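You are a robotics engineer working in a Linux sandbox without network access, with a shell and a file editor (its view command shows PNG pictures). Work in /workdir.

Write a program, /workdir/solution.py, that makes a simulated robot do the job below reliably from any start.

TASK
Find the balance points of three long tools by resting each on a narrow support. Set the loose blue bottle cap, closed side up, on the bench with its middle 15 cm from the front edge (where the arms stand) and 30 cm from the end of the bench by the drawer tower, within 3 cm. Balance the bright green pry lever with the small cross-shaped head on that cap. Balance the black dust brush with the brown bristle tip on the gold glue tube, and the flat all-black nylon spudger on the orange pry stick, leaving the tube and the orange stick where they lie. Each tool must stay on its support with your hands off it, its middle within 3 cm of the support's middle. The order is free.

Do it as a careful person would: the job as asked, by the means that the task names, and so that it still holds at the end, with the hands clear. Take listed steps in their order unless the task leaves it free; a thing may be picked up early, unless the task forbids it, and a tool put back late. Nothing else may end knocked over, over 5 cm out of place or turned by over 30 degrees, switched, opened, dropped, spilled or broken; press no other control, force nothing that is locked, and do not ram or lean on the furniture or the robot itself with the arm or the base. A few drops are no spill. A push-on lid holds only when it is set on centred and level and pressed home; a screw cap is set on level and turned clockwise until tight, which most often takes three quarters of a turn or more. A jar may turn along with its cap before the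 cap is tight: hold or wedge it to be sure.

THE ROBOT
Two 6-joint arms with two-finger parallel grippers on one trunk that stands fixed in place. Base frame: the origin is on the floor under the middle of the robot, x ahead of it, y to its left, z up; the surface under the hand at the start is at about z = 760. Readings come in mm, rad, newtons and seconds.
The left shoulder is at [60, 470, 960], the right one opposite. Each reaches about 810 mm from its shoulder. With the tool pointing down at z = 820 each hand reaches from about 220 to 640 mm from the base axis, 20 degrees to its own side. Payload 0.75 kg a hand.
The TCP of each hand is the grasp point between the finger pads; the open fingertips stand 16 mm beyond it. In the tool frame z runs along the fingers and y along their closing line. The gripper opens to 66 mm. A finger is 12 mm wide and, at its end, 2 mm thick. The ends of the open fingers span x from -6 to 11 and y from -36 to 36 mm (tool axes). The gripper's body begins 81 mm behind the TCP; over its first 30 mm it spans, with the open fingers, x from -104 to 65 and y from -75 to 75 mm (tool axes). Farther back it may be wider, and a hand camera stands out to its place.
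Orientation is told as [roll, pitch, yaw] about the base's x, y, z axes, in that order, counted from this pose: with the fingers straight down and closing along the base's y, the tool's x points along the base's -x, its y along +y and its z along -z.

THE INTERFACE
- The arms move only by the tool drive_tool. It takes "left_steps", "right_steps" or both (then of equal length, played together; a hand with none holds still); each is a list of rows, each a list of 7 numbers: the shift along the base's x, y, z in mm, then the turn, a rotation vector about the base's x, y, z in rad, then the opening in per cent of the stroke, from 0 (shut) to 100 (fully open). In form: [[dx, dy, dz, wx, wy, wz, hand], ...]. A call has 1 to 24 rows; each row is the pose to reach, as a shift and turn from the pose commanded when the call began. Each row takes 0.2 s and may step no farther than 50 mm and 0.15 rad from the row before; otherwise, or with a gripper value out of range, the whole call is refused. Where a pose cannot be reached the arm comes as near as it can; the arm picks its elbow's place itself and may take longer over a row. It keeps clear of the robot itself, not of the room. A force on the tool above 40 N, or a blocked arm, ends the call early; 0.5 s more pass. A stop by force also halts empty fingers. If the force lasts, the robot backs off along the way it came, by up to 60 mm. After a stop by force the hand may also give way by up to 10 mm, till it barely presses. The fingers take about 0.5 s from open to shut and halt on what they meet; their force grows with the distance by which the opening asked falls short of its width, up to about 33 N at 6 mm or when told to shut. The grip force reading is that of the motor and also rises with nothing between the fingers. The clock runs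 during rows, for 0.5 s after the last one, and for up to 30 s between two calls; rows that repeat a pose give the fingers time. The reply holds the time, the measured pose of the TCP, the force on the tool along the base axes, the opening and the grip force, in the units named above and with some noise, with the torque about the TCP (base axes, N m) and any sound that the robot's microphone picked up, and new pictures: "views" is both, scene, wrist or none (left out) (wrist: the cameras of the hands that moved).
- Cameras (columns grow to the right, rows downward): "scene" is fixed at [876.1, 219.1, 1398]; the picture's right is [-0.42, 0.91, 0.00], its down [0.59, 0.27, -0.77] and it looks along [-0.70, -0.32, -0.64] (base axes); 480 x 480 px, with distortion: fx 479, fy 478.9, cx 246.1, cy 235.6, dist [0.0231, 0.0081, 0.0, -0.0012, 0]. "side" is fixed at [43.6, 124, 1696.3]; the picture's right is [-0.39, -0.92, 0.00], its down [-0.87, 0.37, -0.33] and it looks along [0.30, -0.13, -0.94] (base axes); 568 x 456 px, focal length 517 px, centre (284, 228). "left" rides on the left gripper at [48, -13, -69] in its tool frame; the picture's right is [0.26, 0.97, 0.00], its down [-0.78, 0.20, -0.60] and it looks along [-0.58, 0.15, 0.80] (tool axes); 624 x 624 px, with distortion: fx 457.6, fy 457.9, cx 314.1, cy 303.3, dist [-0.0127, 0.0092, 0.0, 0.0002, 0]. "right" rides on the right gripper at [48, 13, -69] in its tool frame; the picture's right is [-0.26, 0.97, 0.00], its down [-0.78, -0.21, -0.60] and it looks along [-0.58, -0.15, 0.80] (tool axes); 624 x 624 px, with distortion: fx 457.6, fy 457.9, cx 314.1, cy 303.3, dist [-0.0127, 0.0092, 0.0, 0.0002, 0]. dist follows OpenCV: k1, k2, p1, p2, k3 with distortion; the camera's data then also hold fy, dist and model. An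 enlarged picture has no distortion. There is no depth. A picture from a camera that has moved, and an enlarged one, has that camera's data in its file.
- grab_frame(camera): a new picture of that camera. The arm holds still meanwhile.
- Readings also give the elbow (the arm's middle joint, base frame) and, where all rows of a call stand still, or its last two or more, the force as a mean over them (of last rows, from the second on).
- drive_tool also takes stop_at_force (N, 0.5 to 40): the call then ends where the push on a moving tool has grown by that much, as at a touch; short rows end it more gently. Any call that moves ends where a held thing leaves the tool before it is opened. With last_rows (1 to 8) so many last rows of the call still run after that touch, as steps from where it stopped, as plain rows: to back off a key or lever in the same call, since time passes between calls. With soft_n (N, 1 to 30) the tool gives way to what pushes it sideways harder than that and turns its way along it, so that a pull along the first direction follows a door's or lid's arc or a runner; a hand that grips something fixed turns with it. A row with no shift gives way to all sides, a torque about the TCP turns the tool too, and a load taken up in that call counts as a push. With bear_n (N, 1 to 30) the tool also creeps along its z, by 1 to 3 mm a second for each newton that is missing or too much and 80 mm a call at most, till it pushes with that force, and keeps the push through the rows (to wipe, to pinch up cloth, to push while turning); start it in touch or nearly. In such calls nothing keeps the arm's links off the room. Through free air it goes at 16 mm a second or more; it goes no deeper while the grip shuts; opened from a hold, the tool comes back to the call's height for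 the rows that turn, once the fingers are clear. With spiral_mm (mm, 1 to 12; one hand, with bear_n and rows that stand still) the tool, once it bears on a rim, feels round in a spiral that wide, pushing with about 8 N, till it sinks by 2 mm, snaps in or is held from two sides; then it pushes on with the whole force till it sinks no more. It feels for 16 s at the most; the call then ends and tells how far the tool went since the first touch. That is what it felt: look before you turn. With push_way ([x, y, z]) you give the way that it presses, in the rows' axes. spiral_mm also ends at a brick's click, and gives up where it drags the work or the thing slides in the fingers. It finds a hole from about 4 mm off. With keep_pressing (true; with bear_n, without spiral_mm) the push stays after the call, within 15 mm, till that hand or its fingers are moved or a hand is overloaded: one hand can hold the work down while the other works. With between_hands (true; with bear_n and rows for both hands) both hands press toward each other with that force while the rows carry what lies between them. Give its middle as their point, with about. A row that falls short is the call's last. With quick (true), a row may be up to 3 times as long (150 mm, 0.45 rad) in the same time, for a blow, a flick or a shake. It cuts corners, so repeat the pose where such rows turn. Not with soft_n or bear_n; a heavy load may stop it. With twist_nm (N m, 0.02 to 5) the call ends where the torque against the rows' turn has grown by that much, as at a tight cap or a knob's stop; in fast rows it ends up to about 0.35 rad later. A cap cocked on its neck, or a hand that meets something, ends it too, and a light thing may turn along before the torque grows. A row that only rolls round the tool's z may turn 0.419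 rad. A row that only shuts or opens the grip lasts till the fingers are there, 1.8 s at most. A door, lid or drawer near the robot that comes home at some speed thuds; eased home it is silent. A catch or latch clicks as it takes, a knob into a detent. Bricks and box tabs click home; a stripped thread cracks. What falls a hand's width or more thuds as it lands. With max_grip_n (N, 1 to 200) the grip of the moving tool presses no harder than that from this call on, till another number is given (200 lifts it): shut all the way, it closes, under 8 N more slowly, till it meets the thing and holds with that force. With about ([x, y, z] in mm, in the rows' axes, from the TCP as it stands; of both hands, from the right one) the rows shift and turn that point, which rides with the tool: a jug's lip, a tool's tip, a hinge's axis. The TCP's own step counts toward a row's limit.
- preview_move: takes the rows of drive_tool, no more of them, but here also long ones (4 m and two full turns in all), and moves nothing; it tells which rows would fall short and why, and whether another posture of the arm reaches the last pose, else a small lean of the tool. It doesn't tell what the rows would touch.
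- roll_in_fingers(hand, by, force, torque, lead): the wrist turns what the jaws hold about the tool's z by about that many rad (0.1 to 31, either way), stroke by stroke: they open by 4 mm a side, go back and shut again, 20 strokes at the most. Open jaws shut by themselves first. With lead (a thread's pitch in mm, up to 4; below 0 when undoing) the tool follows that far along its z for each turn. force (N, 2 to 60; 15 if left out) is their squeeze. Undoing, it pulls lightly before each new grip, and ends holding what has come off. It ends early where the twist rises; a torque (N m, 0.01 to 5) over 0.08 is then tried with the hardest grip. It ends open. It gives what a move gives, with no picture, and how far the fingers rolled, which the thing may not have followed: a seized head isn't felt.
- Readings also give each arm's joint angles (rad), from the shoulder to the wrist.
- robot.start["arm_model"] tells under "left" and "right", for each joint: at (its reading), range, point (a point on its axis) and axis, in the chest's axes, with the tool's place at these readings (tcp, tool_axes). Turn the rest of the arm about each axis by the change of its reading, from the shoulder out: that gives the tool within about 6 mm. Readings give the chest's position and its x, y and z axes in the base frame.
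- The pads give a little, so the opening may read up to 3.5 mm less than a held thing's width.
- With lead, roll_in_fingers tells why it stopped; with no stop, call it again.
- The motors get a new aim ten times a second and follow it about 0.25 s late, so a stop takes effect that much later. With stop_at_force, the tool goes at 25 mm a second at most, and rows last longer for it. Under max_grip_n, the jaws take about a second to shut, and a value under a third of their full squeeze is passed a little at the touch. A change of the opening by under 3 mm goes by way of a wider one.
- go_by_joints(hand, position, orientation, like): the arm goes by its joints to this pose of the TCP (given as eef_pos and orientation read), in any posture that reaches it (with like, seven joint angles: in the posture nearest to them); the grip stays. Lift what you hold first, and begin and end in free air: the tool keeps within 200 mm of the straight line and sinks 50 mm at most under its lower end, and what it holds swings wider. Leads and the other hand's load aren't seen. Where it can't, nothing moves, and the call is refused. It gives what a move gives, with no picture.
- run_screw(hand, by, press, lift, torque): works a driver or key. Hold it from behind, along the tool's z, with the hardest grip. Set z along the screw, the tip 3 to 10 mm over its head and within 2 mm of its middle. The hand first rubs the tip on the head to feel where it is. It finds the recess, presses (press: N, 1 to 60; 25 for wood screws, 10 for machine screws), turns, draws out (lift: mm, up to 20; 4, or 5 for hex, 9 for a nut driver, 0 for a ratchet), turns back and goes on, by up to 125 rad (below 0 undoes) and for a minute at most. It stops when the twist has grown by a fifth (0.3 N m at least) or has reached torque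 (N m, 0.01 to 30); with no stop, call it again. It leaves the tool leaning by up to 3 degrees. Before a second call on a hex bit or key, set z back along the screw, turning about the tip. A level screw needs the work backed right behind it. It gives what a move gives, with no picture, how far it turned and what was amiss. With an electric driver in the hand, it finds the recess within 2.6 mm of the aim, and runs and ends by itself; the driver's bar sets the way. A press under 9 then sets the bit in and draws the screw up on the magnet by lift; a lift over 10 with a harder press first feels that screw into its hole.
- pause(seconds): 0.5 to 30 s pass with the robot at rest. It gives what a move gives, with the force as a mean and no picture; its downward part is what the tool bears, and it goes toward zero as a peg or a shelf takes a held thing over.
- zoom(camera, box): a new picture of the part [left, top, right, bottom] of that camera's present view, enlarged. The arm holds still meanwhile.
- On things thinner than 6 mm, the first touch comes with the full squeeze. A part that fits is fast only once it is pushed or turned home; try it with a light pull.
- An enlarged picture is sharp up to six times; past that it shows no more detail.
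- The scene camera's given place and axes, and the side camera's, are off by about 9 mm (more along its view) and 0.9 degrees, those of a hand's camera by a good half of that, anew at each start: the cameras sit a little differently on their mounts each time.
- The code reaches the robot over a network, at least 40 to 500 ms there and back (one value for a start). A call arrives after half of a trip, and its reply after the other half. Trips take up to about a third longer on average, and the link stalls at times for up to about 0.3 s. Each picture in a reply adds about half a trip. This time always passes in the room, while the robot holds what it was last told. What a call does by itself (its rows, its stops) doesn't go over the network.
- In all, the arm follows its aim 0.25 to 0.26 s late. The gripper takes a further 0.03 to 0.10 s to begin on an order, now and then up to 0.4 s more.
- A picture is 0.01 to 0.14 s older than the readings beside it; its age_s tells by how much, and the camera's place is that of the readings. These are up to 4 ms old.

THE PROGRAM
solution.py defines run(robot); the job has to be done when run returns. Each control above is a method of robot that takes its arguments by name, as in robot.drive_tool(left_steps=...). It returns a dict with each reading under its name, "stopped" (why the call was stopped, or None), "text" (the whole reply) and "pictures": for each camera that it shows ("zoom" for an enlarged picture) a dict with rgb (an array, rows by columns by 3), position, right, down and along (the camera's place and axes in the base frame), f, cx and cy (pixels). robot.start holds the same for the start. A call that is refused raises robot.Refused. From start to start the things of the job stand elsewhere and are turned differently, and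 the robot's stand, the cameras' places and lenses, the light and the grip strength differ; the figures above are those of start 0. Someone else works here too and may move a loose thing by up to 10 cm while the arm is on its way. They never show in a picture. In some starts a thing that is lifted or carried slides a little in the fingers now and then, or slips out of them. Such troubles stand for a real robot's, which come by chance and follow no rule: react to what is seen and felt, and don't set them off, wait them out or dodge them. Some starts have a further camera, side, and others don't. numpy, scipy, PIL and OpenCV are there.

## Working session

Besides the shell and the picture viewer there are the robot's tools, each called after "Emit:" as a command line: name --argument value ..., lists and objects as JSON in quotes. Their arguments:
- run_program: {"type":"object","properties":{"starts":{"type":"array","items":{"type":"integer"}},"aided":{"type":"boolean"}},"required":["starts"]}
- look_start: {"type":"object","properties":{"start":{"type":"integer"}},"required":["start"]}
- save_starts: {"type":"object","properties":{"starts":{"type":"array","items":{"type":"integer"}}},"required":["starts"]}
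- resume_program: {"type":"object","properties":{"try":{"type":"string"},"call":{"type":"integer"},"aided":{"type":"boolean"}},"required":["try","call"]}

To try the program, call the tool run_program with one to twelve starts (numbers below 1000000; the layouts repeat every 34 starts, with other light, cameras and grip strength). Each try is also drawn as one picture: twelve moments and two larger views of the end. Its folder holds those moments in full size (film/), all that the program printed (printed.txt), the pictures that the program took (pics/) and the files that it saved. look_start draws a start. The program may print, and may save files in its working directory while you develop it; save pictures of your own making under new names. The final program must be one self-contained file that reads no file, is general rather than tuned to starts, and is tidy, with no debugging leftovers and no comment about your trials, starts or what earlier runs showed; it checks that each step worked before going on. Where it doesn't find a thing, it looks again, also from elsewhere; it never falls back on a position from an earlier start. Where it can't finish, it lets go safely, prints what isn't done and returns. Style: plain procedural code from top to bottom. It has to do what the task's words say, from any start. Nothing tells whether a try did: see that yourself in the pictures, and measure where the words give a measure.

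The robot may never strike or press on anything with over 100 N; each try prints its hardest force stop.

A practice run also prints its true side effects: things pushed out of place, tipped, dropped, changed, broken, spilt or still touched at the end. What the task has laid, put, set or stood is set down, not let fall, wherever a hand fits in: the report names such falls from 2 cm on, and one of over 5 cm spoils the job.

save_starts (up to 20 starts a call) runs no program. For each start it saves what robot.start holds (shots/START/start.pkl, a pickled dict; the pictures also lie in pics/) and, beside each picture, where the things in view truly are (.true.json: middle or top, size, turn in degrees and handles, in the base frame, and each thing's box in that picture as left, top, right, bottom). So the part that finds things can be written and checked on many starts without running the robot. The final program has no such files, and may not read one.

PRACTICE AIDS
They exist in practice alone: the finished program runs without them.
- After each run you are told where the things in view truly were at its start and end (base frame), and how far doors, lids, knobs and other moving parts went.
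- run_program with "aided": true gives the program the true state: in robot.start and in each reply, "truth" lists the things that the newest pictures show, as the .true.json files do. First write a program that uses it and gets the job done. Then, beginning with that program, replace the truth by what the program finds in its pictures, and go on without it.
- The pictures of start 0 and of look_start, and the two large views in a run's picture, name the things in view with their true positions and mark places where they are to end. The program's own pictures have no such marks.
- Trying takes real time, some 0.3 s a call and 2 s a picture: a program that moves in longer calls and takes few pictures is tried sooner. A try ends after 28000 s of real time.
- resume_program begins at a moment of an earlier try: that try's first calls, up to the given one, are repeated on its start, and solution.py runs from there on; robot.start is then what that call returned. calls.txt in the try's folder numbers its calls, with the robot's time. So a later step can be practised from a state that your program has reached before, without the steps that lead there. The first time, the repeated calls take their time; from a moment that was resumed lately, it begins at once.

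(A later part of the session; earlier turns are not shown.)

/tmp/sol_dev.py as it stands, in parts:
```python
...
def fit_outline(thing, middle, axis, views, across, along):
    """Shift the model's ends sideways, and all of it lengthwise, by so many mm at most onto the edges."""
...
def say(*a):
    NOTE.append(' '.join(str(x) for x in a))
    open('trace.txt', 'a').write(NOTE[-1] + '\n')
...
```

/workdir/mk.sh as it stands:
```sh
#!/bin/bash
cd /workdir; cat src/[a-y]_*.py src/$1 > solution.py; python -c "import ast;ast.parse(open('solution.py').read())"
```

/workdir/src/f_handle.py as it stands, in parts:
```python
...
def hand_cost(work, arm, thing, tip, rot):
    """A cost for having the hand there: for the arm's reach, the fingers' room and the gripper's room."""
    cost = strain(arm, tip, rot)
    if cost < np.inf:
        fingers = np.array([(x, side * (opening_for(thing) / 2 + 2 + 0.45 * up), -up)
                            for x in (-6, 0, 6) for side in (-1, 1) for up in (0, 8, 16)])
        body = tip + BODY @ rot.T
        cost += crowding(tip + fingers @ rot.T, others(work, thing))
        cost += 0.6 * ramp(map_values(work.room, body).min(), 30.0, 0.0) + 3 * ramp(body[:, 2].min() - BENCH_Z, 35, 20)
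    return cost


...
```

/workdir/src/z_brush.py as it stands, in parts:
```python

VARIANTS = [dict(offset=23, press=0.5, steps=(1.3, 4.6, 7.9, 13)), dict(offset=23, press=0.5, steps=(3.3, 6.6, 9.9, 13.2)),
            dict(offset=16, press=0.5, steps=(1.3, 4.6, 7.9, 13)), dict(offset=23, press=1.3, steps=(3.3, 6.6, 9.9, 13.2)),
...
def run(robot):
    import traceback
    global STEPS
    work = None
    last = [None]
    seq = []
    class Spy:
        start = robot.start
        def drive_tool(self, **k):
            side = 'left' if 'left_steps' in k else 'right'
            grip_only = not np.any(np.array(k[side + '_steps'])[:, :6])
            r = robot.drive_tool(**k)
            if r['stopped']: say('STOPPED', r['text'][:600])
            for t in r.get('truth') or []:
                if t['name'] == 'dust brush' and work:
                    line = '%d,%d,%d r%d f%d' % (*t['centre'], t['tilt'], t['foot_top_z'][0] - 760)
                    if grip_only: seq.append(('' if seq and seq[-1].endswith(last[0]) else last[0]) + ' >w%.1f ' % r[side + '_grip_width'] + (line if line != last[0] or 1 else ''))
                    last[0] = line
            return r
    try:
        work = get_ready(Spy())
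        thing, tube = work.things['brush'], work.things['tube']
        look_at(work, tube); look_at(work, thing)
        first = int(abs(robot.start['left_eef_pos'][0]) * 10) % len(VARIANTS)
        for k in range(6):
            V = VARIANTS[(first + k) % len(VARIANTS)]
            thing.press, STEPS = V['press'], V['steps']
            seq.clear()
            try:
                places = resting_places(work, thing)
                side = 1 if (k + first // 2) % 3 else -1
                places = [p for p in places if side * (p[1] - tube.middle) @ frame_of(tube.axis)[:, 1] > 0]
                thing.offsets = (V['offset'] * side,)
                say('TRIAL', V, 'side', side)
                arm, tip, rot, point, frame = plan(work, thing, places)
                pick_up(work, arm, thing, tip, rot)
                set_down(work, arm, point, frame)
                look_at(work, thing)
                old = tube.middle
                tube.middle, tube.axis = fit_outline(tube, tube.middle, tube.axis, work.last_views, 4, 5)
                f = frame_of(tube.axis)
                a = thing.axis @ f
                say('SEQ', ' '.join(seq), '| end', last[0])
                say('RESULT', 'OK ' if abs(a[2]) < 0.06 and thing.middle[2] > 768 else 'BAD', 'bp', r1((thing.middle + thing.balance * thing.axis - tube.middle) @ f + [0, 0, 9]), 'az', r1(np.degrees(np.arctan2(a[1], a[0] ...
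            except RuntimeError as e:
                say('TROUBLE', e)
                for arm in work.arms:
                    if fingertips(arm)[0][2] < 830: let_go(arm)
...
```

Emit:
run_program --starts '[36,46,63,51]' --aided true

```text
start 36: the program ran to its end; ended at 374 s after 140 calls; force stops 0; side effects: none; picture: runs/017_start36/film.png
truly, at the start (base frame, mm): bottle cap middle [520.0, -160.0, 768.0], turned -90.0 degrees; repair bench top [460.0, 360.0, 760.0], turned -90.0 degrees; pry lever middle [363.0, -339.0, 762.0], turned -90.0 degrees; dust brush middle [355.0, 42.0, 764.0], turned -90.0 degrees; glue tube middle [441.0, -43.0, 769.0], turned 0.0 degrees; nylon spudger middle [379.0, 72.0, 762.0], turned -90.0 degrees; pry stick middle [386.0, 349.0, 761.0], turned -26.0 degrees; glue cap middle [441.0, -2.0, 769.0], turned 0.0 degrees; screw dish middle [565.0, 125.0, 767.0], turned -90.0 degrees; temperature dial middle [663.0, 22.0, 790.0], turned to 0.0 degrees (shut 0.0, open 120.0); warming plate switch middle [672.0, -15.0, 791.0], turned to -12.0 degrees (shut -12.0, open 12.0); charger switch middle [614.0, -166.0, 783.0], turned to -12.0 degrees (shut -12.0, open 12.0); water bottle middle [600.0, -403.0, 844.0], turned 111.0 degrees; screen cloth middle [619.0, -277.0, 763.0], its own corners [[546.0, -218.0, 763.0], [561.0, -345.0, 765.0], [689.0, -335.0, 763.0], [673.0, -208.0, 763.0]], 100% lying open
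truly, at the end (base frame, mm): bottle cap middle [520.0, -160.0, 768.0], turned -90.0 degrees; repair bench top [460.0, 360.0, 760.0], turned -90.0 degrees; pry lever middle [363.0, -339.0, 762.0], turned -90.0 degrees; dust brush middle [438.0, -49.0, 772.0], turned 64.0 degrees; glue tube middle [443.0, -29.0, 769.0], turned -1.0 degrees; nylon spudger middle [379.0, 72.0, 762.0], turned -90.0 degrees; pry stick middle [386.0, 349.0, 761.0], turned -26.0 degrees; water bottle middle [600.0, -403.0, 844.0], turned 111.0 degrees; screen cloth middle [619.0, -277.0, 763.0], its own corners [[546.0, -218.0, 763.0], [561.0, -345.0, 765.0], [689.0, -335.0, 763.0], [673.0, -208.0, 763.0]], 100% lying open
truly, parts that move: temperature dial turns from 0 (shut) to 120 (open) degrees: 0 at the start, 0 to 0 on the way, 0 at the end; warming plate switch turns from -12 (shut) to 12 (open) degrees: -12 at the start, -12 to -12 on the way, -12 at the end; charger switch turns from -12 (shut) to 12 (open) degrees: -12 at the start, -12 to -12 on the way, -12 at the end; battery clip turns from 0 (shut) to 100 (open) degrees: -0 at the start, -0 to -0 on the way, -0 at the end; plus contact pin slides from 0 (shut) to 1 (open) mm: -0 at the start, -0 to -0 on the way, -0 at the end; minus contact pin slides from 0 (shut) to 1 (open) mm: -0 at the start, -0 to -0 on the way, -0 at the end

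start 46: the program ran to its end; ended at 322 s after 129 calls; force stops 0; side effects: none; picture: runs/017_start46/film.png
truly, at the start (base frame, mm): bottle cap middle [470.0, -210.0, 768.0], turned -90.0 degrees; repair bench top [410.0, 310.0, 760.0], turned -90.0 degrees; pry lever middle [332.0, -333.0, 762.0], turned -90.0 degrees; dust brush middle [324.0, 1.0, 764.0], turned -90.0 degrees; glue tube middle [391.0, -93.0, 769.0], turned 0.0 degrees; nylon spudger middle [349.0, 37.0, 762.0], turned -90.0 degrees; pry stick middle [271.0, 211.0, 761.0], turned -126.0 degrees; glue cap middle [391.0, -52.0, 769.0], turned 0.0 degrees; screw dish middle [515.0, 75.0, 767.0], turned -90.0 degrees; temperature dial middle [613.0, -28.0, 790.0], turned to 0.0 degrees (shut 0.0, open 120.0); charger switch middle [564.0, -216.0, 783.0], turned to -12.0 degrees (shut -12.0, open 12.0); water bottle middle [551.0, -452.0, 844.0], turned -137.0 degrees; warming plate switch middle [622.0, -65.0, 791.0], turned to -12.0 degrees (shut -12.0, open 12.0); screen cloth middle [569.0, -327.0, 763.0], its own corners [[496.0, -268.0, 763.0], [511.0, -395.0, 765.0], [639.0, -385.0, 763.0], [623.0, -258.0, 763.0]], 100% lying open; battery charger middle [640.0, -190.0, 787.0], turned -93.0 degrees; battery clip middle [672.0, -192.0, 813.0], turned to -0.0 degrees (shut 0.0, open 100.0)
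truly, at the end (base frame, mm): bottle cap middle [470.0, -210.0, 768.0], turned -90.0 degrees; pry lever middle [332.0, -333.0, 762.0], turned -90.0 degrees; dust brush middle [406.0, -116.0, 765.0], turned -86.0 degrees; glue tube middle [399.0, -76.0, 769.0], turned 3.0 degrees; nylon spudger middle [349.0, 37.0, 762.0], turned -90.0 degrees; pry stick middle [271.0, 211.0, 761.0], turned -126.0 degrees; water bottle middle [551.0, -452.0, 844.0], turned -137.0 degrees; screen cloth middle [569.0, -327.0, 763.0], its own corners [[496.0, -268.0, 763.0], [511.0, -395.0, 765.0], [639.0, -385.0, 763.0], [623.0, -258.0, 763.0]], 100% lying open; charger switch middle [564.0, -216.0, 783.0], turned to -12.0 degrees (shut -12.0, open 12.0)
truly, parts that move: temperature dial turns from 0 (shut) to 120 (open) degrees: 0 at the start, 0 to 0 on the way, 0 at the end; charger switch turns from -12 (shut) to 12 (open) degrees: -12 at the start, -12 to -12 on the way, -12 at the end; warming plate switch turns from -12 (shut) to 12 (open) degrees: -12 at the start, -12 to -12 on the way, -12 at the end; battery clip turns from 0 (shut) to 100 (open) degrees: -0 at the start, -0 to -0 on the way, -0 at the end

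start 63: the program ran to its end; ended at 300 s after 124 calls; force stops 0; side effects: none; picture: runs/017_start63/film.png
truly, at the start (base frame, mm): bottle cap middle [470.0, -210.0, 768.0], turned -90.0 degrees; repair bench top [410.0, 310.0, 760.0], turned -90.0 degrees; pry lever middle [376.0, -319.0, 762.0], turned -90.0 degrees; dust brush middle [305.0, 32.0, 764.0], turned -90.0 degrees; glue tube middle [391.0, -93.0, 769.0], turned 0.0 degrees; nylon spudger middle [269.0, 54.0, 762.0], turned -90.0 degrees; pry stick middle [377.0, 250.0, 761.0], turned -28.0 degrees; water bottle middle [528.0, -452.0, 844.0], turned 17.0 degrees; charger switch middle [564.0, -216.0, 783.0], turned to -12.0 degrees (shut -12.0, open 12.0); screen cloth middle [569.0, -327.0, 763.0], its own corners [[496.0, -268.0, 763.0], [511.0, -395.0, 765.0], [639.0, -385.0, 763.0], [623.0, -258.0, 763.0]], 100% lying open; battery charger middle [640.0, -190.0, 787.0], turned -93.0 degrees; glue cap middle [391.0, -52.0, 769.0], turned 0.0 degrees; battery clip middle [672.0, -192.0, 813.0], turned to -0.0 degrees (shut 0.0, open 100.0); screw dish middle [515.0, 75.0, 767.0], turned -90.0 degrees; warming plate switch middle [622.0, -65.0, 791.0], turned to -12.0 degrees (shut -12.0, open 12.0); bath lid middle [767.0, -385.0, 877.0], turned to -0.0 degrees (shut 0.0, open 100.0)
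truly, at the end (base frame, mm): bottle cap middle [470.0, -210.0, 768.0], turned -90.0 degrees; repair bench top [410.0, 310.0, 760.0], turned -90.0 degrees; pry lever middle [376.0, -319.0, 762.0], turned -90.0 degrees; dust brush middle [386.0, -101.0, 768.0], turned 65.0 degrees; glue tube middle [392.0, -72.0, 769.0], turned 3.0 degrees; nylon spudger middle [269.0, 54.0, 762.0], turned -90.0 degrees; pry stick middle [377.0, 250.0, 761.0], turned -28.0 degrees; water bottle middle [528.0, -452.0, 844.0], turned 17.0 degrees; screen cloth middle [569.0, -327.0, 763.0], its own corners [[496.0, -268.0, 763.0], [511.0, -395.0, 765.0], [639.0, -385.0, 763.0], [623.0, -258.0, 763.0]], 100% lying open; charger switch middle [564.0, -216.0, 783.0], turned to -12.0 degrees (shut -12.0, open 12.0); glue cap middle [390.0, -31.0, 769.0], turned 3.0 degrees
truly, parts that move: charger switch turns from -12 (shut) to 12 (open) degrees: -12 at the start, -12 to -12 on the way, -12 at the end; battery clip turns from 0 (shut) to 100 (open) degrees: -0 at the start, -0 to -0 on the way, -0 at the end; warming plate switch turns from -12 (shut) to 12 (open) degrees: -12 at the start, -12 to -12 on the way, -12 at the end; bath lid turns from 0 (shut) to 100 (open) degrees: -0 at the start, -0 to -0 on the way, -0 at the end; temperature dial turns from 0 (shut) to 120 (open) degrees: 0 at the start, 0 to 0 on the way, 0 at the end

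start 51: the program ran to its end; ended at 322 s after 128 calls; force stops 0; side effects: none; picture: runs/017_start51/film.png
truly, at the start (base frame, mm): bottle cap middle [470.0, -210.0, 768.0], turned -90.0 degrees; repair bench top [410.0, 310.0, 760.0], turned -90.0 degrees; pry lever middle [293.0, -276.0, 762.0], turned -90.0 degrees; dust brush middle [337.0, 36.0, 764.0], turned -90.0 degrees; glue tube middle [391.0, -93.0, 769.0], turned 0.0 degrees; nylon spudger middle [344.0, 214.0, 762.0], turned -90.0 degrees; pry stick middle [253.0, 125.0, 761.0], turned 65.0 degrees; glue cap middle [391.0, -52.0, 769.0], turned 0.0 degrees; screw dish middle [515.0, 75.0, 767.0], turned -90.0 degrees; charger switch middle [564.0, -216.0, 783.0], turned to -12.0 degrees (shut -12.0, open 12.0); temperature dial middle [613.0, -28.0, 790.0], turned to 0.0 degrees (shut 0.0, open 120.0); warming plate switch middle [622.0, -65.0, 791.0], turned to -12.0 degrees (shut -12.0, open 12.0); water bottle middle [541.0, -446.0, 844.0], turned -102.0 degrees; screen cloth middle [569.0, -327.0, 763.0], its own corners [[496.0, -268.0, 763.0], [511.0, -395.0, 765.0], [639.0, -385.0, 763.0], [623.0, -258.0, 763.0]], 100% lying open; battery charger middle [640.0, -190.0, 787.0], turned -93.0 degrees; battery clip middle [672.0, -192.0, 813.0], turned to -0.0 degrees (shut 0.0, open 100.0)
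truly, at the end (base frame, mm): bottle cap middle [470.0, -210.0, 768.0], turned -90.0 degrees; repair bench top [410.0, 310.0, 760.0], turned -90.0 degrees; pry lever middle [293.0, -276.0, 762.0], turned -90.0 degrees; dust brush middle [387.0, -93.0, 772.0], turned -115.0 degrees; glue tube middle [393.0, -77.0, 769.0], turned 1.0 degrees; nylon spudger middle [344.0, 214.0, 762.0], turned -90.0 degrees; pry stick middle [253.0, 125.0, 761.0], turned 65.0 degrees; water bottle middle [541.0, -446.0, 844.0], turned -102.0 degrees; screen cloth middle [569.0, -327.0, 763.0], its own corners [[496.0, -268.0, 763.0], [511.0, -395.0, 765.0], [639.0, -385.0, 763.0], [623.0, -258.0, 763.0]], 100% lying open; charger switch middle [564.0, -216.0, 783.0], turned to -12.0 degrees (shut -12.0, open 12.0); glue cap middle [392.0, -36.0, 769.0], turned 1.0 degrees
truly, parts that move: charger switch turns from -12 (shut) to 12 (open) degrees: -12 at the start, -12 to -12 on the way, -12 at the end; temperature dial turns from 0 (shut) to 120 (open) degrees: 0 at the start, 0 to 0 on the way, 0 at the end; warming plate switch turns from -12 (shut) to 12 (open) degrees: -12 at the start, -12 to -12 on the way, -12 at the end; battery clip turns from 0 (shut) to 100 (open) degrees: -0 at the start, -0 to -0 on the way, -0 at the end
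```

```bash
cd /workdir && cat > res.sh <<'EOF'
#!/bin/bash
for d in runs/$1_*; do echo "== $d"; grep -E "TRIAL|SEQ|RESULT|release|TROUBLE|STOPPED|LOST" $d/trace.txt | sed -e "s/'offset': /o/; s/'press': /p/; s/'steps': (\([0-9.]*\)[^)]*)/s\1/; s/release brush //; s/RESULT //; s/TRIAL //; s/SEQ /  /; s/, /,/g" | cut -c1-260; done
EOF
chmod +x res.sh; ./res.sh 017
```

```text
== runs/017_start36
{o16,p0.5,s3.3} side 1
off [-0.0,0.8,-0.0] slope -0.2 hand [-0.48 -0.16 -0.14]
  355,42,764 r0 f0 >w6.1 354,43,764 r0 f0 437,-56,774 r8 f8 >w8.1 435,-60,772 r13 f-2  >w12.2 435,-62,771 r12 f0  >w16.2 435,-62,771 r12 f0  >w19.1 435,-62,771 r12 f0 | end 427,-76,765 r11 f-2
BAD bp [-38.9,12.9,6.1] az -105.8 pitch 1.7 tube moved 2.4
{o23,p1.3,s1.3} side -1
off [0.5,0.5,-1.2] slope 0.2 hand [ 0.46  0.   -0.14]
  427,-76,765 r11 f-2 >w5.8 428,-75,768 r2 f1 445,-55,773 r9 f9 >w7.8 449,-75,765 r91 f0  >w10.7 449,-75,765 r90 f0  >w13.9 449,-75,765 r90 f0  >w18.8 449,-75,765 r90 f0 | end 449,-75,765 r90 f0
BAD bp [-42.2,-8.4,5.7] az -91.4 pitch -0.9 tube moved 5.1
{o23,p0.5,s1.3} side 1
off [-0.3,0.0,-0.6] slope -0.1 hand [-0.51 -0.14  0.38]
  449,-75,765 r90 f0 >w7.0 448,-75,766 r91 f0 436,-50,773 r112 f6 >w7.5 437,-50,773 r106 f5  >w11.6 435,-52,772 r108 f7  >w14.8 435,-52,772 r108 f7  >w19.7 435,-52,772 r108 f7 | end 435,-52,772 r108 f7
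OK  bp [-20.1,4.9,12.9] az -117.4 pitch -0.7 tube moved 0.4
{o23,p0.5,s3.3} side 1
off [1.2,0.3,-4.1] slope 0.4 hand [-0.49 -0.15 -0.13]
  435,-52,772 r108 f7 >w6.1 436,-51,773 r119 f6 437,-49,774 r111 f-2 >w10.4 435,-53,772 r108 f4  >w13.6 435,-53,772 r108 f4  >w16.5 435,-53,772 r108 f4  >w19.4 435,-53,772 r108 f4 | end 435,-53,772 r108 f4
OK  bp [-21.2,5.5,12.7] az -109.8 pitch 1.9 tube moved 0.3
{o16,p0.5,s1.3} side -1
off [0.5,-0.1,-0.0] slope 0.2 hand [ 0.46 -0.55 -0.14]
  435,-53,772 r108 f4 >w6.4 435,-53,772 r108 f4 446,-50,773 r110 f-3 >w8.1 447,-51,772 r108 f7  >w11.0 447,-51,772 r108 f7  >w14.2 447,-51,772 r108 f7  >w19.1 447,-51,772 r108 f7 | end 447,-51,772 r108 f7
OK  bp [-19.4,-5.0,13.2] az -65.0 pitch -0.6 tube moved 1.1
{o23,p1.3,s3.3} side 1
off [-0.5,0.0,0.1] slope -0.1 hand [-0.5  -0.15 -0.14]
  447,-51,772 r108 f7 >w6.1 447,-50,773 r121 f4 438,-48,776 r112 f0 >w7.8 439,-47,772 r109 f0  >w12.5 438,-49,772 r109 f5  >w16.5 438,-49,772 r109 f5  >w19.7 438,-49,772 r109 f5 | end 438,-49,772 r109 f5
OK  bp [-21.9,4.4,12.6] az -118.1 pitch -0.9 tube moved 4.0
== runs/017_start46
{o16,p0.5,s1.3} side 1
off [-0.3,-1.7,-1.4] slope -0.3 hand [-0.49  0.01 -0.15]
  324,1,764 r0 f0 >w6.2 323,1,764 r0 f0 387,-108,773 r9 f7 >w6.7 386,-108,772 r10 f2  >w10.6 386,-110,771 r12 f3  >w14.1 385,-113,770 r12 f3  >w18.6 385,-112,769 r12 f2 | end 380,-122,765 r11 f0
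BAD bp [-37.0,13.4,5.8] az -118.9 pitch 0.2 tube moved 5.6
{o23,p1.3,s3.3} side 1
off [0.1,-0.7,-1.3] slope 0.0 hand [-0.47 -0.   -0.14]
  380,-122,765 r11 f0 >w6.7 380,-122,765 r11 f0 390,-103,773 r10 f3 >w7.8 390,-105,772 r12 f-1  >w13.0 389,-107,771 r11 f5  >w15.8 389,-107,771 r11 f6  >w19.8 389,-107,771 r11 f6 | end 389,-107,771 r11 f6
OK  bp [-25.0,5.5,11.2] az -114.7 pitch -0.2 tube moved 3.2
{o16,p0.5,s3.3} side -1
off [-0.1,0.3,-0.2] slope -0.1 hand [ 0.49 -0.55 -0.14]
  389,-107,771 r11 f6 >w5.8 390,-106,771 r7 f-1 399,-99,773 r13 f-3 >w10.6 395,-141,763 r30 f-2  >w12.2 395,-141,763 r30 f-2  >w16.2 395,-141,763 r30 f-2  >w19.2 395,-141,763 r30 f-2 | end 395,-141,763 r30 f-2
BAD bp [-60.2,0.3,3.6] az -104.8 pitch 0.0 tube moved 1.5
{o23,p1.3,s1.3} side 1
off [0.4,0.2,-0.6] slope -0.2 hand [-0.49  0.    0.38]
  395,-141,763 r30 f-2 >w7.0 395,-141,764 r30 f-2 392,-98,773 r10 f5 >w7.7 392,-98,773 r12 f6  >w11.5 392,-98,773 r12 f7  >w14.6 392,-98,773 r12 f7  >w19.5 392,-98,773 r12 f7 | end 392,-98,773 r12 f7
OK  bp [-18.1,3.4,13.4] az -118.5 pitch -1.2 tube moved 0.6
{o23,p0.5,s1.3} side 1
off [-0.6,-0.3,-0.6] slope -0.2 hand [-0.46  0.   -0.14]
  392,-98,773 r12 f7 >w6.2 392,-99,773 r2 f6 392,-97,773 r8 f5 >w7.4 392,-97,772 r12 f0  >w10.2 391,-98,771 r11 f5  >w14.2 391,-98,771 r11 f6  >w19.4 391,-98,771 r11 f6 | end 391,-98,771 r11 f6
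OK  bp [-22.4,5.9,11.7] az -116.5 pitch -0.7 tube moved 4.4
{o23,p0.5,s3.3} side -1
off [-0.5,0.2,-0.7] slope -0.3 hand [ 0.51 -0.15 -0.15]
  391,-98,771 r11 f6 >w5.9 393,-97,772 r4 f4 401,-93,773 r13 f3 >w14.1 406,-116,765 r30 f-1  >w12.0 406,-116,765 r30 f-1  >w16.0 406,-116,765 r30 f-1  >w19.0 406,-116,765 r30 f-1 | end 406,-116,765 r30 f-1
BAD bp [-41.6,-5.9,5.8] az -88.1 pitch -0.3 tube moved 2.5
== runs/017_start51
{o16,p0.5,s3.3} side 1
off [-0.9,-0.0,-0.3] slope -0.3 hand [-0.49  0.    0.38]
  337,36,764 r0 f0 >w7.0 337,38,764 r36 f-1 385,-107,773 r14 f8 >w9.7 385,-107,773 r12 f7  >w13.8 385,-107,773 r12 f7  >w16.7 385,-107,773 r12 f7  >w19.7 385,-107,773 r12 f7 | end 385,-107,773 r12 f7
OK  bp [-18.0,5.4,13.7] az -117.3 pitch -0.7 tube moved 0.1
{o23,p1.3,s1.3} side -1
off [0.4,0.1,-0.9] slope 0.0 hand [ 0.47 -0.15 -0.14]
  385,-107,773 r12 f7 >w5.9 384,-109,773 r4 f7 394,-109,773 r10 f-1 >w6.5 397,-107,772 r7 f6  >w10.5 398,-110,768 r11 f-2  >w13.5 398,-110,768 r11 f3  >w18.4 398,-110,768 r11 f3 | end 398,-110,768 r11 f3
OK  bp [-24.2,-8.7,8.4] az -64.3 pitch -0.7 tube moved 5.1
{o23,p0.5,s1.3} side 1
off [-0.7,0.0,-0.1] slope -0.0 hand [-0.49  0.01 -0.15]
  398,-110,768 r11 f3 >w6.5 398,-110,768 r11 f3 385,-102,773 r19 f7 >w7.0 385,-103,770 r12 f1  >w11.1 385,-103,770 r11 f3  >w14.0 385,-103,770 r11 f3  >w19.2 385,-103,770 r11 f3 | end 385,-103,770 r11 f3
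OK  bp [-19.7,4.8,10.7] az -118.3 pitch -1.2 tube moved 1.6
{o23,p0.5,s3.3} side 1
off [-0.2,0.7,-0.2] slope -0.0 hand [-0.48  0.   -0.14]
  385,-103,770 r11 f3 >w6.2 385,-104,770 r3 f2 387,-100,772 r8 f5 >w10.0 387,-102,770 r11 f3  >w13.2 387,-102,770 r11 f4  >w16.2 387,-102,770 r11 f4  >w19.2 387,-102,770 r11 f4 | end 387,-102,770 r11 f4
OK  bp [-19.7,4.2,11.1] az -117.3 pitch -0.9 tube moved 0.6
{o16,p0.5,s1.3} side -1
TROUBLE the tube isn't where it was
{o23,p1.3,s3.3} side 1
off [0.1,1.2,-0.3] slope 0.0 hand [-0.47 -0.   -0.14]
  411,-141,763 r30 f-2 >w6.8 411,-141,764 r31 f-2 388,-91,774 r38 f4 >w9.7 387,-93,772 r12 f7  >w13.5 387,-93,772 r12 f7  >w16.5 387,-93,772 r12 f7  >w19.7 387,-93,772 r12 f7 | end 387,-93,772 r12 f7
OK  bp [-19.1,4.7,13.4] az -116.3 pitch -0.4 tube moved 0.9
== runs/017_start63
{o16,p0.5,s3.3} side 1
off [-0.5,-0.3,-0.2] slope 0.2 hand [-0.5  -0.   -0.15]
  305,32,764 r0 f0 >w6.3 304,33,764 r2 f0 384,-107,773 r7 f9 >w9.7 385,-108,770 r49 f2  >w12.6 385,-108,770 r49 f2  >w16.6 385,-108,770 r49 f2  >w19.5 385,-108,770 r49 f2 | end 384,-108,770 r49 f1
OK  bp [-20.4,6.6,10.8] az -119.9 pitch -1.7 tube moved 2.2
{o23,p1.3,s1.3} side -1
off [0.2,-0.4,-1.4] slope -0.3 hand [ 0.5  -0.15 -0.14]
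  384,-108,770 r49 f1 >w6.1 385,-108,770 r59 f3 395,-107,771 r51 f1 >w7.6 400,-121,765 r157 f-2  >w10.5 400,-121,765 r159 f0  >w13.7 400,-121,765 r160 f0  >w19.5 400,-121,765 r160 f0 | end 400,-121,765 r160 f0
BAD bp [-36.5,-8.7,6.0] az -83.7 pitch -0.4 tube moved 3.1
{o23,p0.5,s1.3} side 1
off [-0.7,-0.0,-0.5] slope -0.3 hand [-0.47  0.    0.38]
  400,-121,765 r160 f0 >w6.9 400,-121,765 r163 f-1 387,-102,772 r175 f6 >w7.3 387,-102,771 r132 f3  >w11.3 387,-103,771 r131 f4  >w14.5 387,-103,771 r131 f4  >w20.4 387,-103,771 r131 f4 | end 387,-103,771 r131 f4
OK  bp [-23.5,5.2,12.1] az -118.6 pitch -1.2 tube moved 5.1
{o23,p0.5,s3.3} side 1
off [0.2,-0.3,-0.7] slope 0.2 hand [-0.46  0.   -0.14]
  387,-103,771 r131 f4 >w6.3 387,-102,772 r122 f2 389,-97,774 r128 f-1 >w8.6 389,-97,773 r132 f5  >w12.6 389,-97,773 r132 f5  >w15.8 389,-97,773 r132 f5  >w19.7 389,-97,773 r132 f5 | end 389,-97,773 r132 f5
OK  bp [-18.0,2.9,14.3] az -120.0 pitch -1.5 tube moved 0.6
{o16,p0.5,s1.3} side -1
off [0.2,-0.4,-0.1] slope -0.2 hand [ 0.51 -0.55 -0.15]
  389,-97,773 r132 f6 >w6.1 389,-97,773 r120 f5 396,-98,773 r129 f5 >w7.1 403,-96,770 r130 f-2  >w11.1 403,-96,770 r130 f-2  >w14.1 403,-96,770 r130 f-2  >w19.1 403,-96,770 r130 f-2 | end 403,-96,770 r130 f-2
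BAD bp [-16.2,-11.7,10.7] az -64.6 pitch -4.8 tube moved 0.4
{o23,p1.3,s3.3} side 1
off [-0.2,-0.6,-1.7] slope -0.2 hand [-0.44  0.01 -0.15]
  403,-96,770 r130 f-2 >w6.3 403,-96,771 r117 f-1 388,-97,771 r126 f6 >w10.3 386,-101,768 r131 f-2  >w13.2 386,-101,768 r131 f-2  >w16.4 386,-101,768 r131 f-2  >w19.3 386,-101,768 r131 f-2 | end 386,-101,768 r131 f-2
BAD bp [-24.1,5.6,9.3] az -112.8 pitch -3.6 tube moved 2.6
```

```bash
cd /workdir && awk '/TRIAL/{n++} n==1' runs/017_start63/trace.txt | sed -e 's/shift.*w /w /' | cut -c1-150 | sed -n 8,20p; awk '/TRIAL/{n++} n==2' runs/017_start51/trace.txt | sed -e 's/shift.*w /w /'| cut -c1-150 | sed -n 8,20p;  awk '/TRIAL/{n++} n==1' runs/017_start46/trace.txt | sed -e 's/shift.*w /w /'| cut -c1-150 | sed -n 8,20p
```

```text
 see 7 right ok aim [328.2, 35.7, -1.0] err [0.6, 1.3, 4.9] [0.3, -0.0, -0.1] w 18.9 F [-9.1, -17.9, 1.2]
 see 8 right ok aim [328.2, 35.7, -1.0] err [-0.1, 0.7, 3.0] [0.2, 0.1, -0.1] w 18.9 F [-0.5, 0.0, 3.6]
grip brush 6.3 [328.3, 36.2, 761.6]
 see 9 right ok aim [328.3, 36.2, 30.6] err [0.1, 0.6, -1.1] [-0.1, 0.0, 0.0] w 6.3 F [12.8, 23.3, -3.3]
 see 10 right ok aim [405.6, -113.9, 30.6] err [-1.1, 2.3, 2.8] [0.2, 0.5, 0.0] w 6.3 F [8.6, 10.5, -3.5]
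  still tube 0.29 [-0.0, 0.2, 0.0]
 see 11 right ok aim [405.6, -113.9, 15.0] err [-0.6, -0.2, -0.3] [-0.5, 0.3, -0.2] w 6.3 F [1.5, 1.4, 0.9]
 see 12 right ok aim [405.6, -113.9, 10.5] err [-0.6, -0.1, 0.3] [-0.2, -0.0, -0.1] w 6.3 F [-2.9, -1.1, -0.2]
release brush off [-0.5, -0.3, -0.2] slope 0.2 hand [-0.5  -0.   -0.15]
 see 13 right ok aim [307.7, -99.0, 111.3] err [-1.8, 0.6, -0.6] [-0.6, -0.1, -0.1] w 65.9 F [4.8, 5.5, -4.3]
 see 14 right ok aim [347.7, -25.1, 111.3] err [0.4, -1.4, 0.7] [-0.3, -0.0, -0.0] w 65.9 F [-0.7, -3.5, 1.9]
close brush 0.40 ([387.5, -105.4, 10.9], -29.1, 'tilt', -2.6)
SEQ 305,32,764 r0 f0 >w6.3 304,33,764 r2 f0 384,-107,773 r7 f9 >w9.7 385,-108,770 r49 f2  >w12.6 385,-108,770 r49 f2  >w16.6 385,-108,770 r49 f2  >w19
grip brush 5.9 [368.5, -98.7, 769.9]
 see 18 right ok aim [368.5, -98.7, 28.8] err [-0.7, -1.0, -0.2] [-0.1, 0.2, -0.3] w 5.9 F [5.6, 6.3, -5.0]
 see 19 right ok aim [377.9, -118.8, 28.6] err [-2.0, -3.2, 0.9] [0.1, 0.6, 0.6] w 5.9 F [7.8, 10.8, -3.6]
  still tube 0.26 [0.0, -0.7, 0.0]
 see 20 right ok aim [377.9, -118.8, 13.0] err [-0.6, -1.3, 0.8] [0.2, 0.1, 0.6] w 5.9 F [-0.4, -0.5, 2.2]
 see 21 right ok aim [377.9, -118.8, 7.7] err [0.0, -0.4, 1.3] [-0.0, 0.1, -0.1] w 5.9 F [-9.3, -13.7, 1.7]
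 see 22 right ok aim [377.9, -118.8, 7.7] err [0.2, -0.1, 0.8] [0.1, 0.0, -0.1] w 5.9 F [0.8, 3.0, 3.4]
 see 23 right ok aim [377.9, -118.8, 7.7] err [0.3, 0.2, 0.4] [0.1, 0.1, 0.1] w 5.9 F [-4.6, -5.4, 2.3]
release brush off [0.4, 0.1, -0.9] slope 0.0 hand [ 0.47 -0.15 -0.14]
 see 24 right ok aim [348.1, -168.8, 110.3] err [1.7, -4.8, -0.5] [-0.1, -0.4, -0.5] w 65.6 F [2.1, 3.0, -4.0]
 see 25 right ok aim [310.0, -93.9, 110.3] err [0.7, 0.6, -0.7] [0.4, -0.1, -0.2] w 65.6 F [-5.4, -7.4, -2.8]
close brush 0.33 ([401.1, -110.1, 8.4], 25.4, 'tilt', -1.1)
SEQ 385,-107,773 r12 f7 >w5.9 384,-109,773 r4 f7 394,-109,773 r10 f-1 >w6.5 397,-107,772 r7 f6  >w10.5 398,-110,768 r11 f-2  >w13.5 398,-110,768 r11 f
grip brush 6.2 [339.6, 3.6, 759.8]
 see 7 right ok aim [339.6, 3.6, 28.8] err [-0.4, -1.6, -3.4] [-0.1, -0.0, -0.4] w 6.2 F [6.1, 10.5, -4.6]
 see 8 right ok aim [399.2, -111.4, 28.8] err [-1.8, 2.6, 4.6] [-1.0, 0.6, 0.5] w 6.2 F [9.4, 9.2, -3.6]
  still tube 0.28 [-0.0, 0.5, 0.0]
 see 9 right ok aim [399.2, -111.4, 13.2] err [-0.6, -0.0, -0.5] [-0.4, 0.1, 0.2] w 6.2 F [1.7, 1.4, 1.0]
 see 10 right ok aim [399.2, -111.4, 8.7] err [-1.1, -1.4, -0.9] [-0.3, 0.4, -0.1] w 6.2 F [8.3, 8.1, 3.9]
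release brush off [-0.3, -1.7, -1.4] slope -0.3 hand [-0.49  0.01 -0.15]
 see 11 right ok aim [324.6, -49.8, 114.8] err [3.2, -0.3, -5.4] [1.0, -1.1, -1.1] w 65.9 F [11.1, 14.7, -0.3]
 see 12 right ok aim [285.1, -123.9, 114.8] err [0.5, 0.1, 1.7] [0.1, 0.2, 1.0] w 65.9 F [3.8, 6.9, -1.3]
close brush 0.31 ([376.5, -116.6, 5.8], -28.6, 'tilt', 0.3)
SEQ 324,1,764 r0 f0 >w6.2 323,1,764 r0 f0 387,-108,773 r9 f7 >w6.7 386,-108,772 r10 f2  >w10.6 386,-110,771 r12 f3  >w14.1 385,-113,770 r12 f3  >w18.6
RESULT BAD bp [-37.0, 13.4, 5.8] az -118.9 pitch 0.2 tube moved 5.6
```

```bash
cd /workdir && python - <<'EOF'
p='src/z_brush.py'; s=open(p).read()
a=s.index('VARIANTS = '); b=s.index('def run')
s=s[:a]+'''VARIANTS = [dict(offset=30, press=0.3, side=1), dict(offset=32, press=0.3, side=-1), dict(offset=24, press=0.3, side=1),
            dict(offset=-30, press=0.3, side=-1), dict(offset=30, press=0.3, side=1), dict(offset=38, press=0.8, side=1)]
STEPS = (1.3, 4.6, 7.9, 13)

'''+s[b:]
s=s.replace("thing.press, STEPS = V['press'], V['steps']","thing.press = V['press']")
s=s.replace("side = 1 if (k + first // 2) % 3 else -1","side = V['side']").replace("(V['offset'] * side,)","(V['offset'],)").replace("say('TRIAL', V, 'side', side)","say('TRIAL', V)")
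s=s.replace("fit_outline(tube, tube.middle, tube.axis, work.last_views, 4, 5)","fit_outline(tube, tube.middle, tube.axis, work.last_views, 6, 16)")
s=s.replace("""                if t['name'] == 'dust brush' and work:""","""                if t['name'] == 'glue tube' and work:
                    c = np.array(t['centre'][:2])
                    if tubeat and np.abs(c - tubeat[0]).max() > 0.5:
                        seq.append('[T%+d%+d %s]' % (*(c - tubeat[0]), 'grip' if grip_only else 'z%.0f' % (r[side + '_eef_pos'][2] - 776)))
                    tubeat[:] = [c]
                if t['name'] == 'dust brush' and work:""")
s=s.replace("    seq = []\n","    seq = []\n    tubeat = []\n")
s=s.replace("""                    if grip_only: seq.append(('' if seq and seq[-1].endswith(last[0]) else last[0]) + ' >w%.1f ' % r[side + '_grip_width'] + (line if line != last[0] or 1 else ''))
""","""                    if grip_only:
                        if last[0] != shown[0]: seq.append(last[0])
                        seq.append('>w%.1f' % r[side + '_grip_width'])
                        if line != last[0]: seq.append(line)
                        shown[0] = line
""")
s=s.replace("    last = [None]\n","    last = [None]\n    shown = [None]\n")
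open(p,'w').write(s)
p='src/f_handle.py'; s=open(p).read()
s=s.replace("for x in (-6, 0, 6) for side","for x in (-6, 2, 10) for side")
open(p,'w').write(s)
EOF
./mk.sh z_brush.py
```

```text
(no output)
```

Emit:
run_program --starts '[41,56,66]' --aided true

```text
start 41: the program ran to its end; ended at 387 s after 143 calls; force stops 0; side effects: none; picture: runs/018_start41/film.png
truly, at the start (base frame, mm): bottle cap middle [470.0, -210.0, 768.0], turned -90.0 degrees; repair bench top [410.0, 310.0, 760.0], turned -90.0 degrees; pry lever middle [394.0, -266.0, 762.0], turned -90.0 degrees; dust brush middle [353.0, 126.0, 764.0], turned -90.0 degrees; glue tube middle [391.0, -93.0, 769.0], turned 0.0 degrees; nylon spudger middle [265.0, 105.0, 762.0], turned -90.0 degrees; pry stick middle [243.0, 215.0, 761.0], turned 108.0 degrees; glue cap middle [391.0, -52.0, 769.0], turned 0.0 degrees; charger switch middle [564.0, -216.0, 783.0], turned to -12.0 degrees (shut -12.0, open 12.0); water bottle middle [521.0, -444.0, 844.0], turned 143.0 degrees; screw dish middle [515.0, 75.0, 767.0], turned -90.0 degrees; screen cloth middle [569.0, -327.0, 763.0], its own corners [[496.0, -268.0, 763.0], [511.0, -395.0, 765.0], [639.0, -385.0, 763.0], [623.0, -258.0, 763.0]], 100% lying open; battery charger middle [640.0, -190.0, 787.0], turned -93.0 degrees; battery clip middle [672.0, -192.0, 813.0], turned to -0.0 degrees (shut 0.0, open 100.0); warming plate switch middle [622.0, -65.0, 791.0], turned to -12.0 degrees (shut -12.0, open 12.0); temperature dial middle [613.0, -28.0, 790.0], turned to 0.0 degrees (shut 0.0, open 120.0)
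truly, at the end (base frame, mm): bottle cap middle [470.0, -210.0, 768.0], turned -90.0 degrees; repair bench top [410.0, 310.0, 760.0], turned -90.0 degrees; pry lever middle [394.0, -266.0, 762.0], turned -90.0 degrees; dust brush middle [387.0, -101.0, 772.0], turned 62.0 degrees; glue tube middle [392.0, -84.0, 769.0], turned 1.0 degrees; nylon spudger middle [265.0, 105.0, 762.0], turned -90.0 degrees; pry stick middle [243.0, 215.0, 761.0], turned 108.0 degrees; water bottle middle [521.0, -444.0, 844.0], turned 143.0 degrees; screen cloth middle [569.0, -327.0, 763.0], its own corners [[496.0, -268.0, 763.0], [511.0, -395.0, 765.0], [639.0, -385.0, 763.0], [623.0, -258.0, 763.0]], 100% lying open; charger switch middle [564.0, -216.0, 783.0], turned to -12.0 degrees (shut -12.0, open 12.0); glue cap middle [391.0, -43.0, 769.0], turned 1.0 degrees
truly, parts that move: charger switch turns from -12 (shut) to 12 (open) degrees: -12 at the start, -12 to -12 on the way, -12 at the end; battery clip turns from 0 (shut) to 100 (open) degrees: -0 at the start, -0 to -0 on the way, -0 at the end; warming plate switch turns from -12 (shut) to 12 (open) degrees: -12 at the start, -12 to -12 on the way, -12 at the end; temperature dial turns from 0 (shut) to 120 (open) degrees: 0 at the start, 0 to 0 on the way, 0 at the end; wallet flap turns from 178 (shut) to 0 (open) degrees: 0 at the start, 0 to 0 on the way, 0 at the end

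start 56: the program ran to its end; ended at 334 s after 127 calls; force stops 0; side effects: none; picture: runs/018_start56/film.png
truly, at the start (base frame, mm): bottle cap middle [470.0, -210.0, 768.0], turned -90.0 degrees; repair bench top [410.0, 310.0, 760.0], turned -90.0 degrees; pry lever middle [292.0, -319.0, 762.0], turned -90.0 degrees; dust brush middle [287.0, -2.0, 764.0], turned -90.0 degrees; glue tube middle [391.0, -93.0, 769.0], turned 0.0 degrees; nylon spudger middle [278.0, 197.0, 762.0], turned -90.0 degrees; pry stick middle [405.0, 283.0, 761.0], turned 98.0 degrees; glue cap middle [391.0, -52.0, 769.0], turned 0.0 degrees; charger switch middle [564.0, -216.0, 783.0], turned to -12.0 degrees (shut -12.0, open 12.0); screw dish middle [515.0, 75.0, 767.0], turned -90.0 degrees; screen cloth middle [569.0, -327.0, 763.0], its own corners [[496.0, -268.0, 763.0], [511.0, -395.0, 765.0], [639.0, -385.0, 763.0], [623.0, -258.0, 763.0]], 100% lying open; battery charger middle [640.0, -190.0, 787.0], turned -93.0 degrees; warming plate switch middle [622.0, -65.0, 791.0], turned to -12.0 degrees (shut -12.0, open 12.0); battery clip middle [672.0, -192.0, 813.0], turned to -0.0 degrees (shut 0.0, open 100.0); temperature dial middle [613.0, -28.0, 790.0], turned to 0.0 degrees (shut 0.0, open 120.0); water bottle middle [551.0, -449.0, 844.0], turned -150.0 degrees
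truly, at the end (base frame, mm): bottle cap middle [470.0, -210.0, 768.0], turned -90.0 degrees; repair bench top [410.0, 310.0, 760.0], turned -90.0 degrees; pry lever middle [292.0, -319.0, 762.0], turned -90.0 degrees; dust brush middle [388.0, -101.0, 771.0], turned -115.0 degrees; glue tube middle [395.0, -81.0, 769.0], turned 0.0 degrees; nylon spudger middle [278.0, 197.0, 762.0], turned -90.0 degrees; pry stick middle [405.0, 283.0, 761.0], turned 98.0 degrees; water bottle middle [551.0, -449.0, 844.0], turned -150.0 degrees; screen cloth middle [569.0, -327.0, 763.0], its own corners [[496.0, -268.0, 763.0], [511.0, -395.0, 765.0], [639.0, -385.0, 763.0], [623.0, -258.0, 763.0]], 100% lying open; charger switch middle [564.0, -216.0, 783.0], turned to -12.0 degrees (shut -12.0, open 12.0); glue cap middle [395.0, -40.0, 769.0], turned 0.0 degrees
truly, parts that move: charger switch turns from -12 (shut) to 12 (open) degrees: -12 at the start, -12 to -12 on the way, -12 at the end; warming plate switch turns from -12 (shut) to 12 (open) degrees: -12 at the start, -12 to -12 on the way, -12 at the end; battery clip turns from 0 (shut) to 100 (open) degrees: -0 at the start, -0 to -0 on the way, -0 at the end; temperature dial turns from 0 (shut) to 120 (open) degrees: 0 at the start, 0 to 0 on the way, 0 at the end; plus contact pin slides from 0 (shut) to 1 (open) mm: -0 at the start, -0 to -0 on the way, -0 at the end; minus contact pin slides from 0 (shut) to 1 (open) mm: -0 at the start, -0 to -0 on the way, -0 at the end

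start 66: the program ran to its end; ended at 379 s after 137 calls; force stops 0; side effects: none; picture: runs/018_start66/film.png
truly, at the start (base frame, mm): bottle cap middle [520.0, -160.0, 768.0], turned -90.0 degrees; repair bench top [460.0, 360.0, 760.0], turned -90.0 degrees; pry lever middle [477.0, -317.0, 762.0], turned -90.0 degrees; dust brush middle [388.0, 42.0, 764.0], turned -90.0 degrees; glue tube middle [441.0, -43.0, 769.0], turned 0.0 degrees; nylon spudger middle [416.0, 153.0, 762.0], turned -90.0 degrees; pry stick middle [347.0, 259.0, 761.0], turned -40.0 degrees; glue cap middle [441.0, -2.0, 769.0], turned 0.0 degrees; screw dish middle [565.0, 125.0, 767.0], turned -90.0 degrees; charger switch middle [614.0, -166.0, 783.0], turned to -12.0 degrees (shut -12.0, open 12.0); water bottle middle [589.0, -408.0, 844.0], turned 174.0 degrees; screen cloth middle [619.0, -277.0, 763.0], its own corners [[546.0, -218.0, 763.0], [561.0, -345.0, 765.0], [689.0, -335.0, 763.0], [673.0, -208.0, 763.0]], 100% lying open; battery charger middle [690.0, -140.0, 787.0], turned -93.0 degrees; temperature dial middle [663.0, 22.0, 790.0], turned to 0.0 degrees (shut 0.0, open 120.0); battery clip middle [722.0, -142.0, 813.0], turned to -0.0 degrees (shut 0.0, open 100.0); warming plate switch middle [672.0, -15.0, 791.0], turned to -12.0 degrees (shut -12.0, open 12.0)
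truly, at the end (base frame, mm): bottle cap middle [520.0, -160.0, 768.0], turned -90.0 degrees; repair bench top [460.0, 360.0, 760.0], turned -90.0 degrees; pry lever middle [477.0, -317.0, 762.0], turned -90.0 degrees; dust brush middle [444.0, -53.0, 769.0], turned -61.0 degrees; glue tube middle [436.0, -27.0, 769.0], turned 1.0 degrees; nylon spudger middle [416.0, 153.0, 762.0], turned -90.0 degrees; pry stick middle [347.0, 259.0, 761.0], turned -40.0 degrees; water bottle middle [589.0, -408.0, 844.0], turned 174.0 degrees; screen cloth middle [619.0, -277.0, 763.0], its own corners [[546.0, -218.0, 763.0], [561.0, -345.0, 765.0], [689.0, -335.0, 763.0], [673.0, -208.0, 763.0]], 100% lying open
truly, parts that move: charger switch turns from -12 (shut) to 12 (open) degrees: -12 at the start, -12 to -12 on the way, -12 at the end; temperature dial turns from 0 (shut) to 120 (open) degrees: 0 at the start, 0 to 0 on the way, 0 at the end; battery clip turns from 0 (shut) to 100 (open) degrees: -0 at the start, -0 to -0 on the way, -0 at the end; warming plate switch turns from -12 (shut) to 12 (open) degrees: -12 at the start, -12 to -12 on the way, -12 at the end
```

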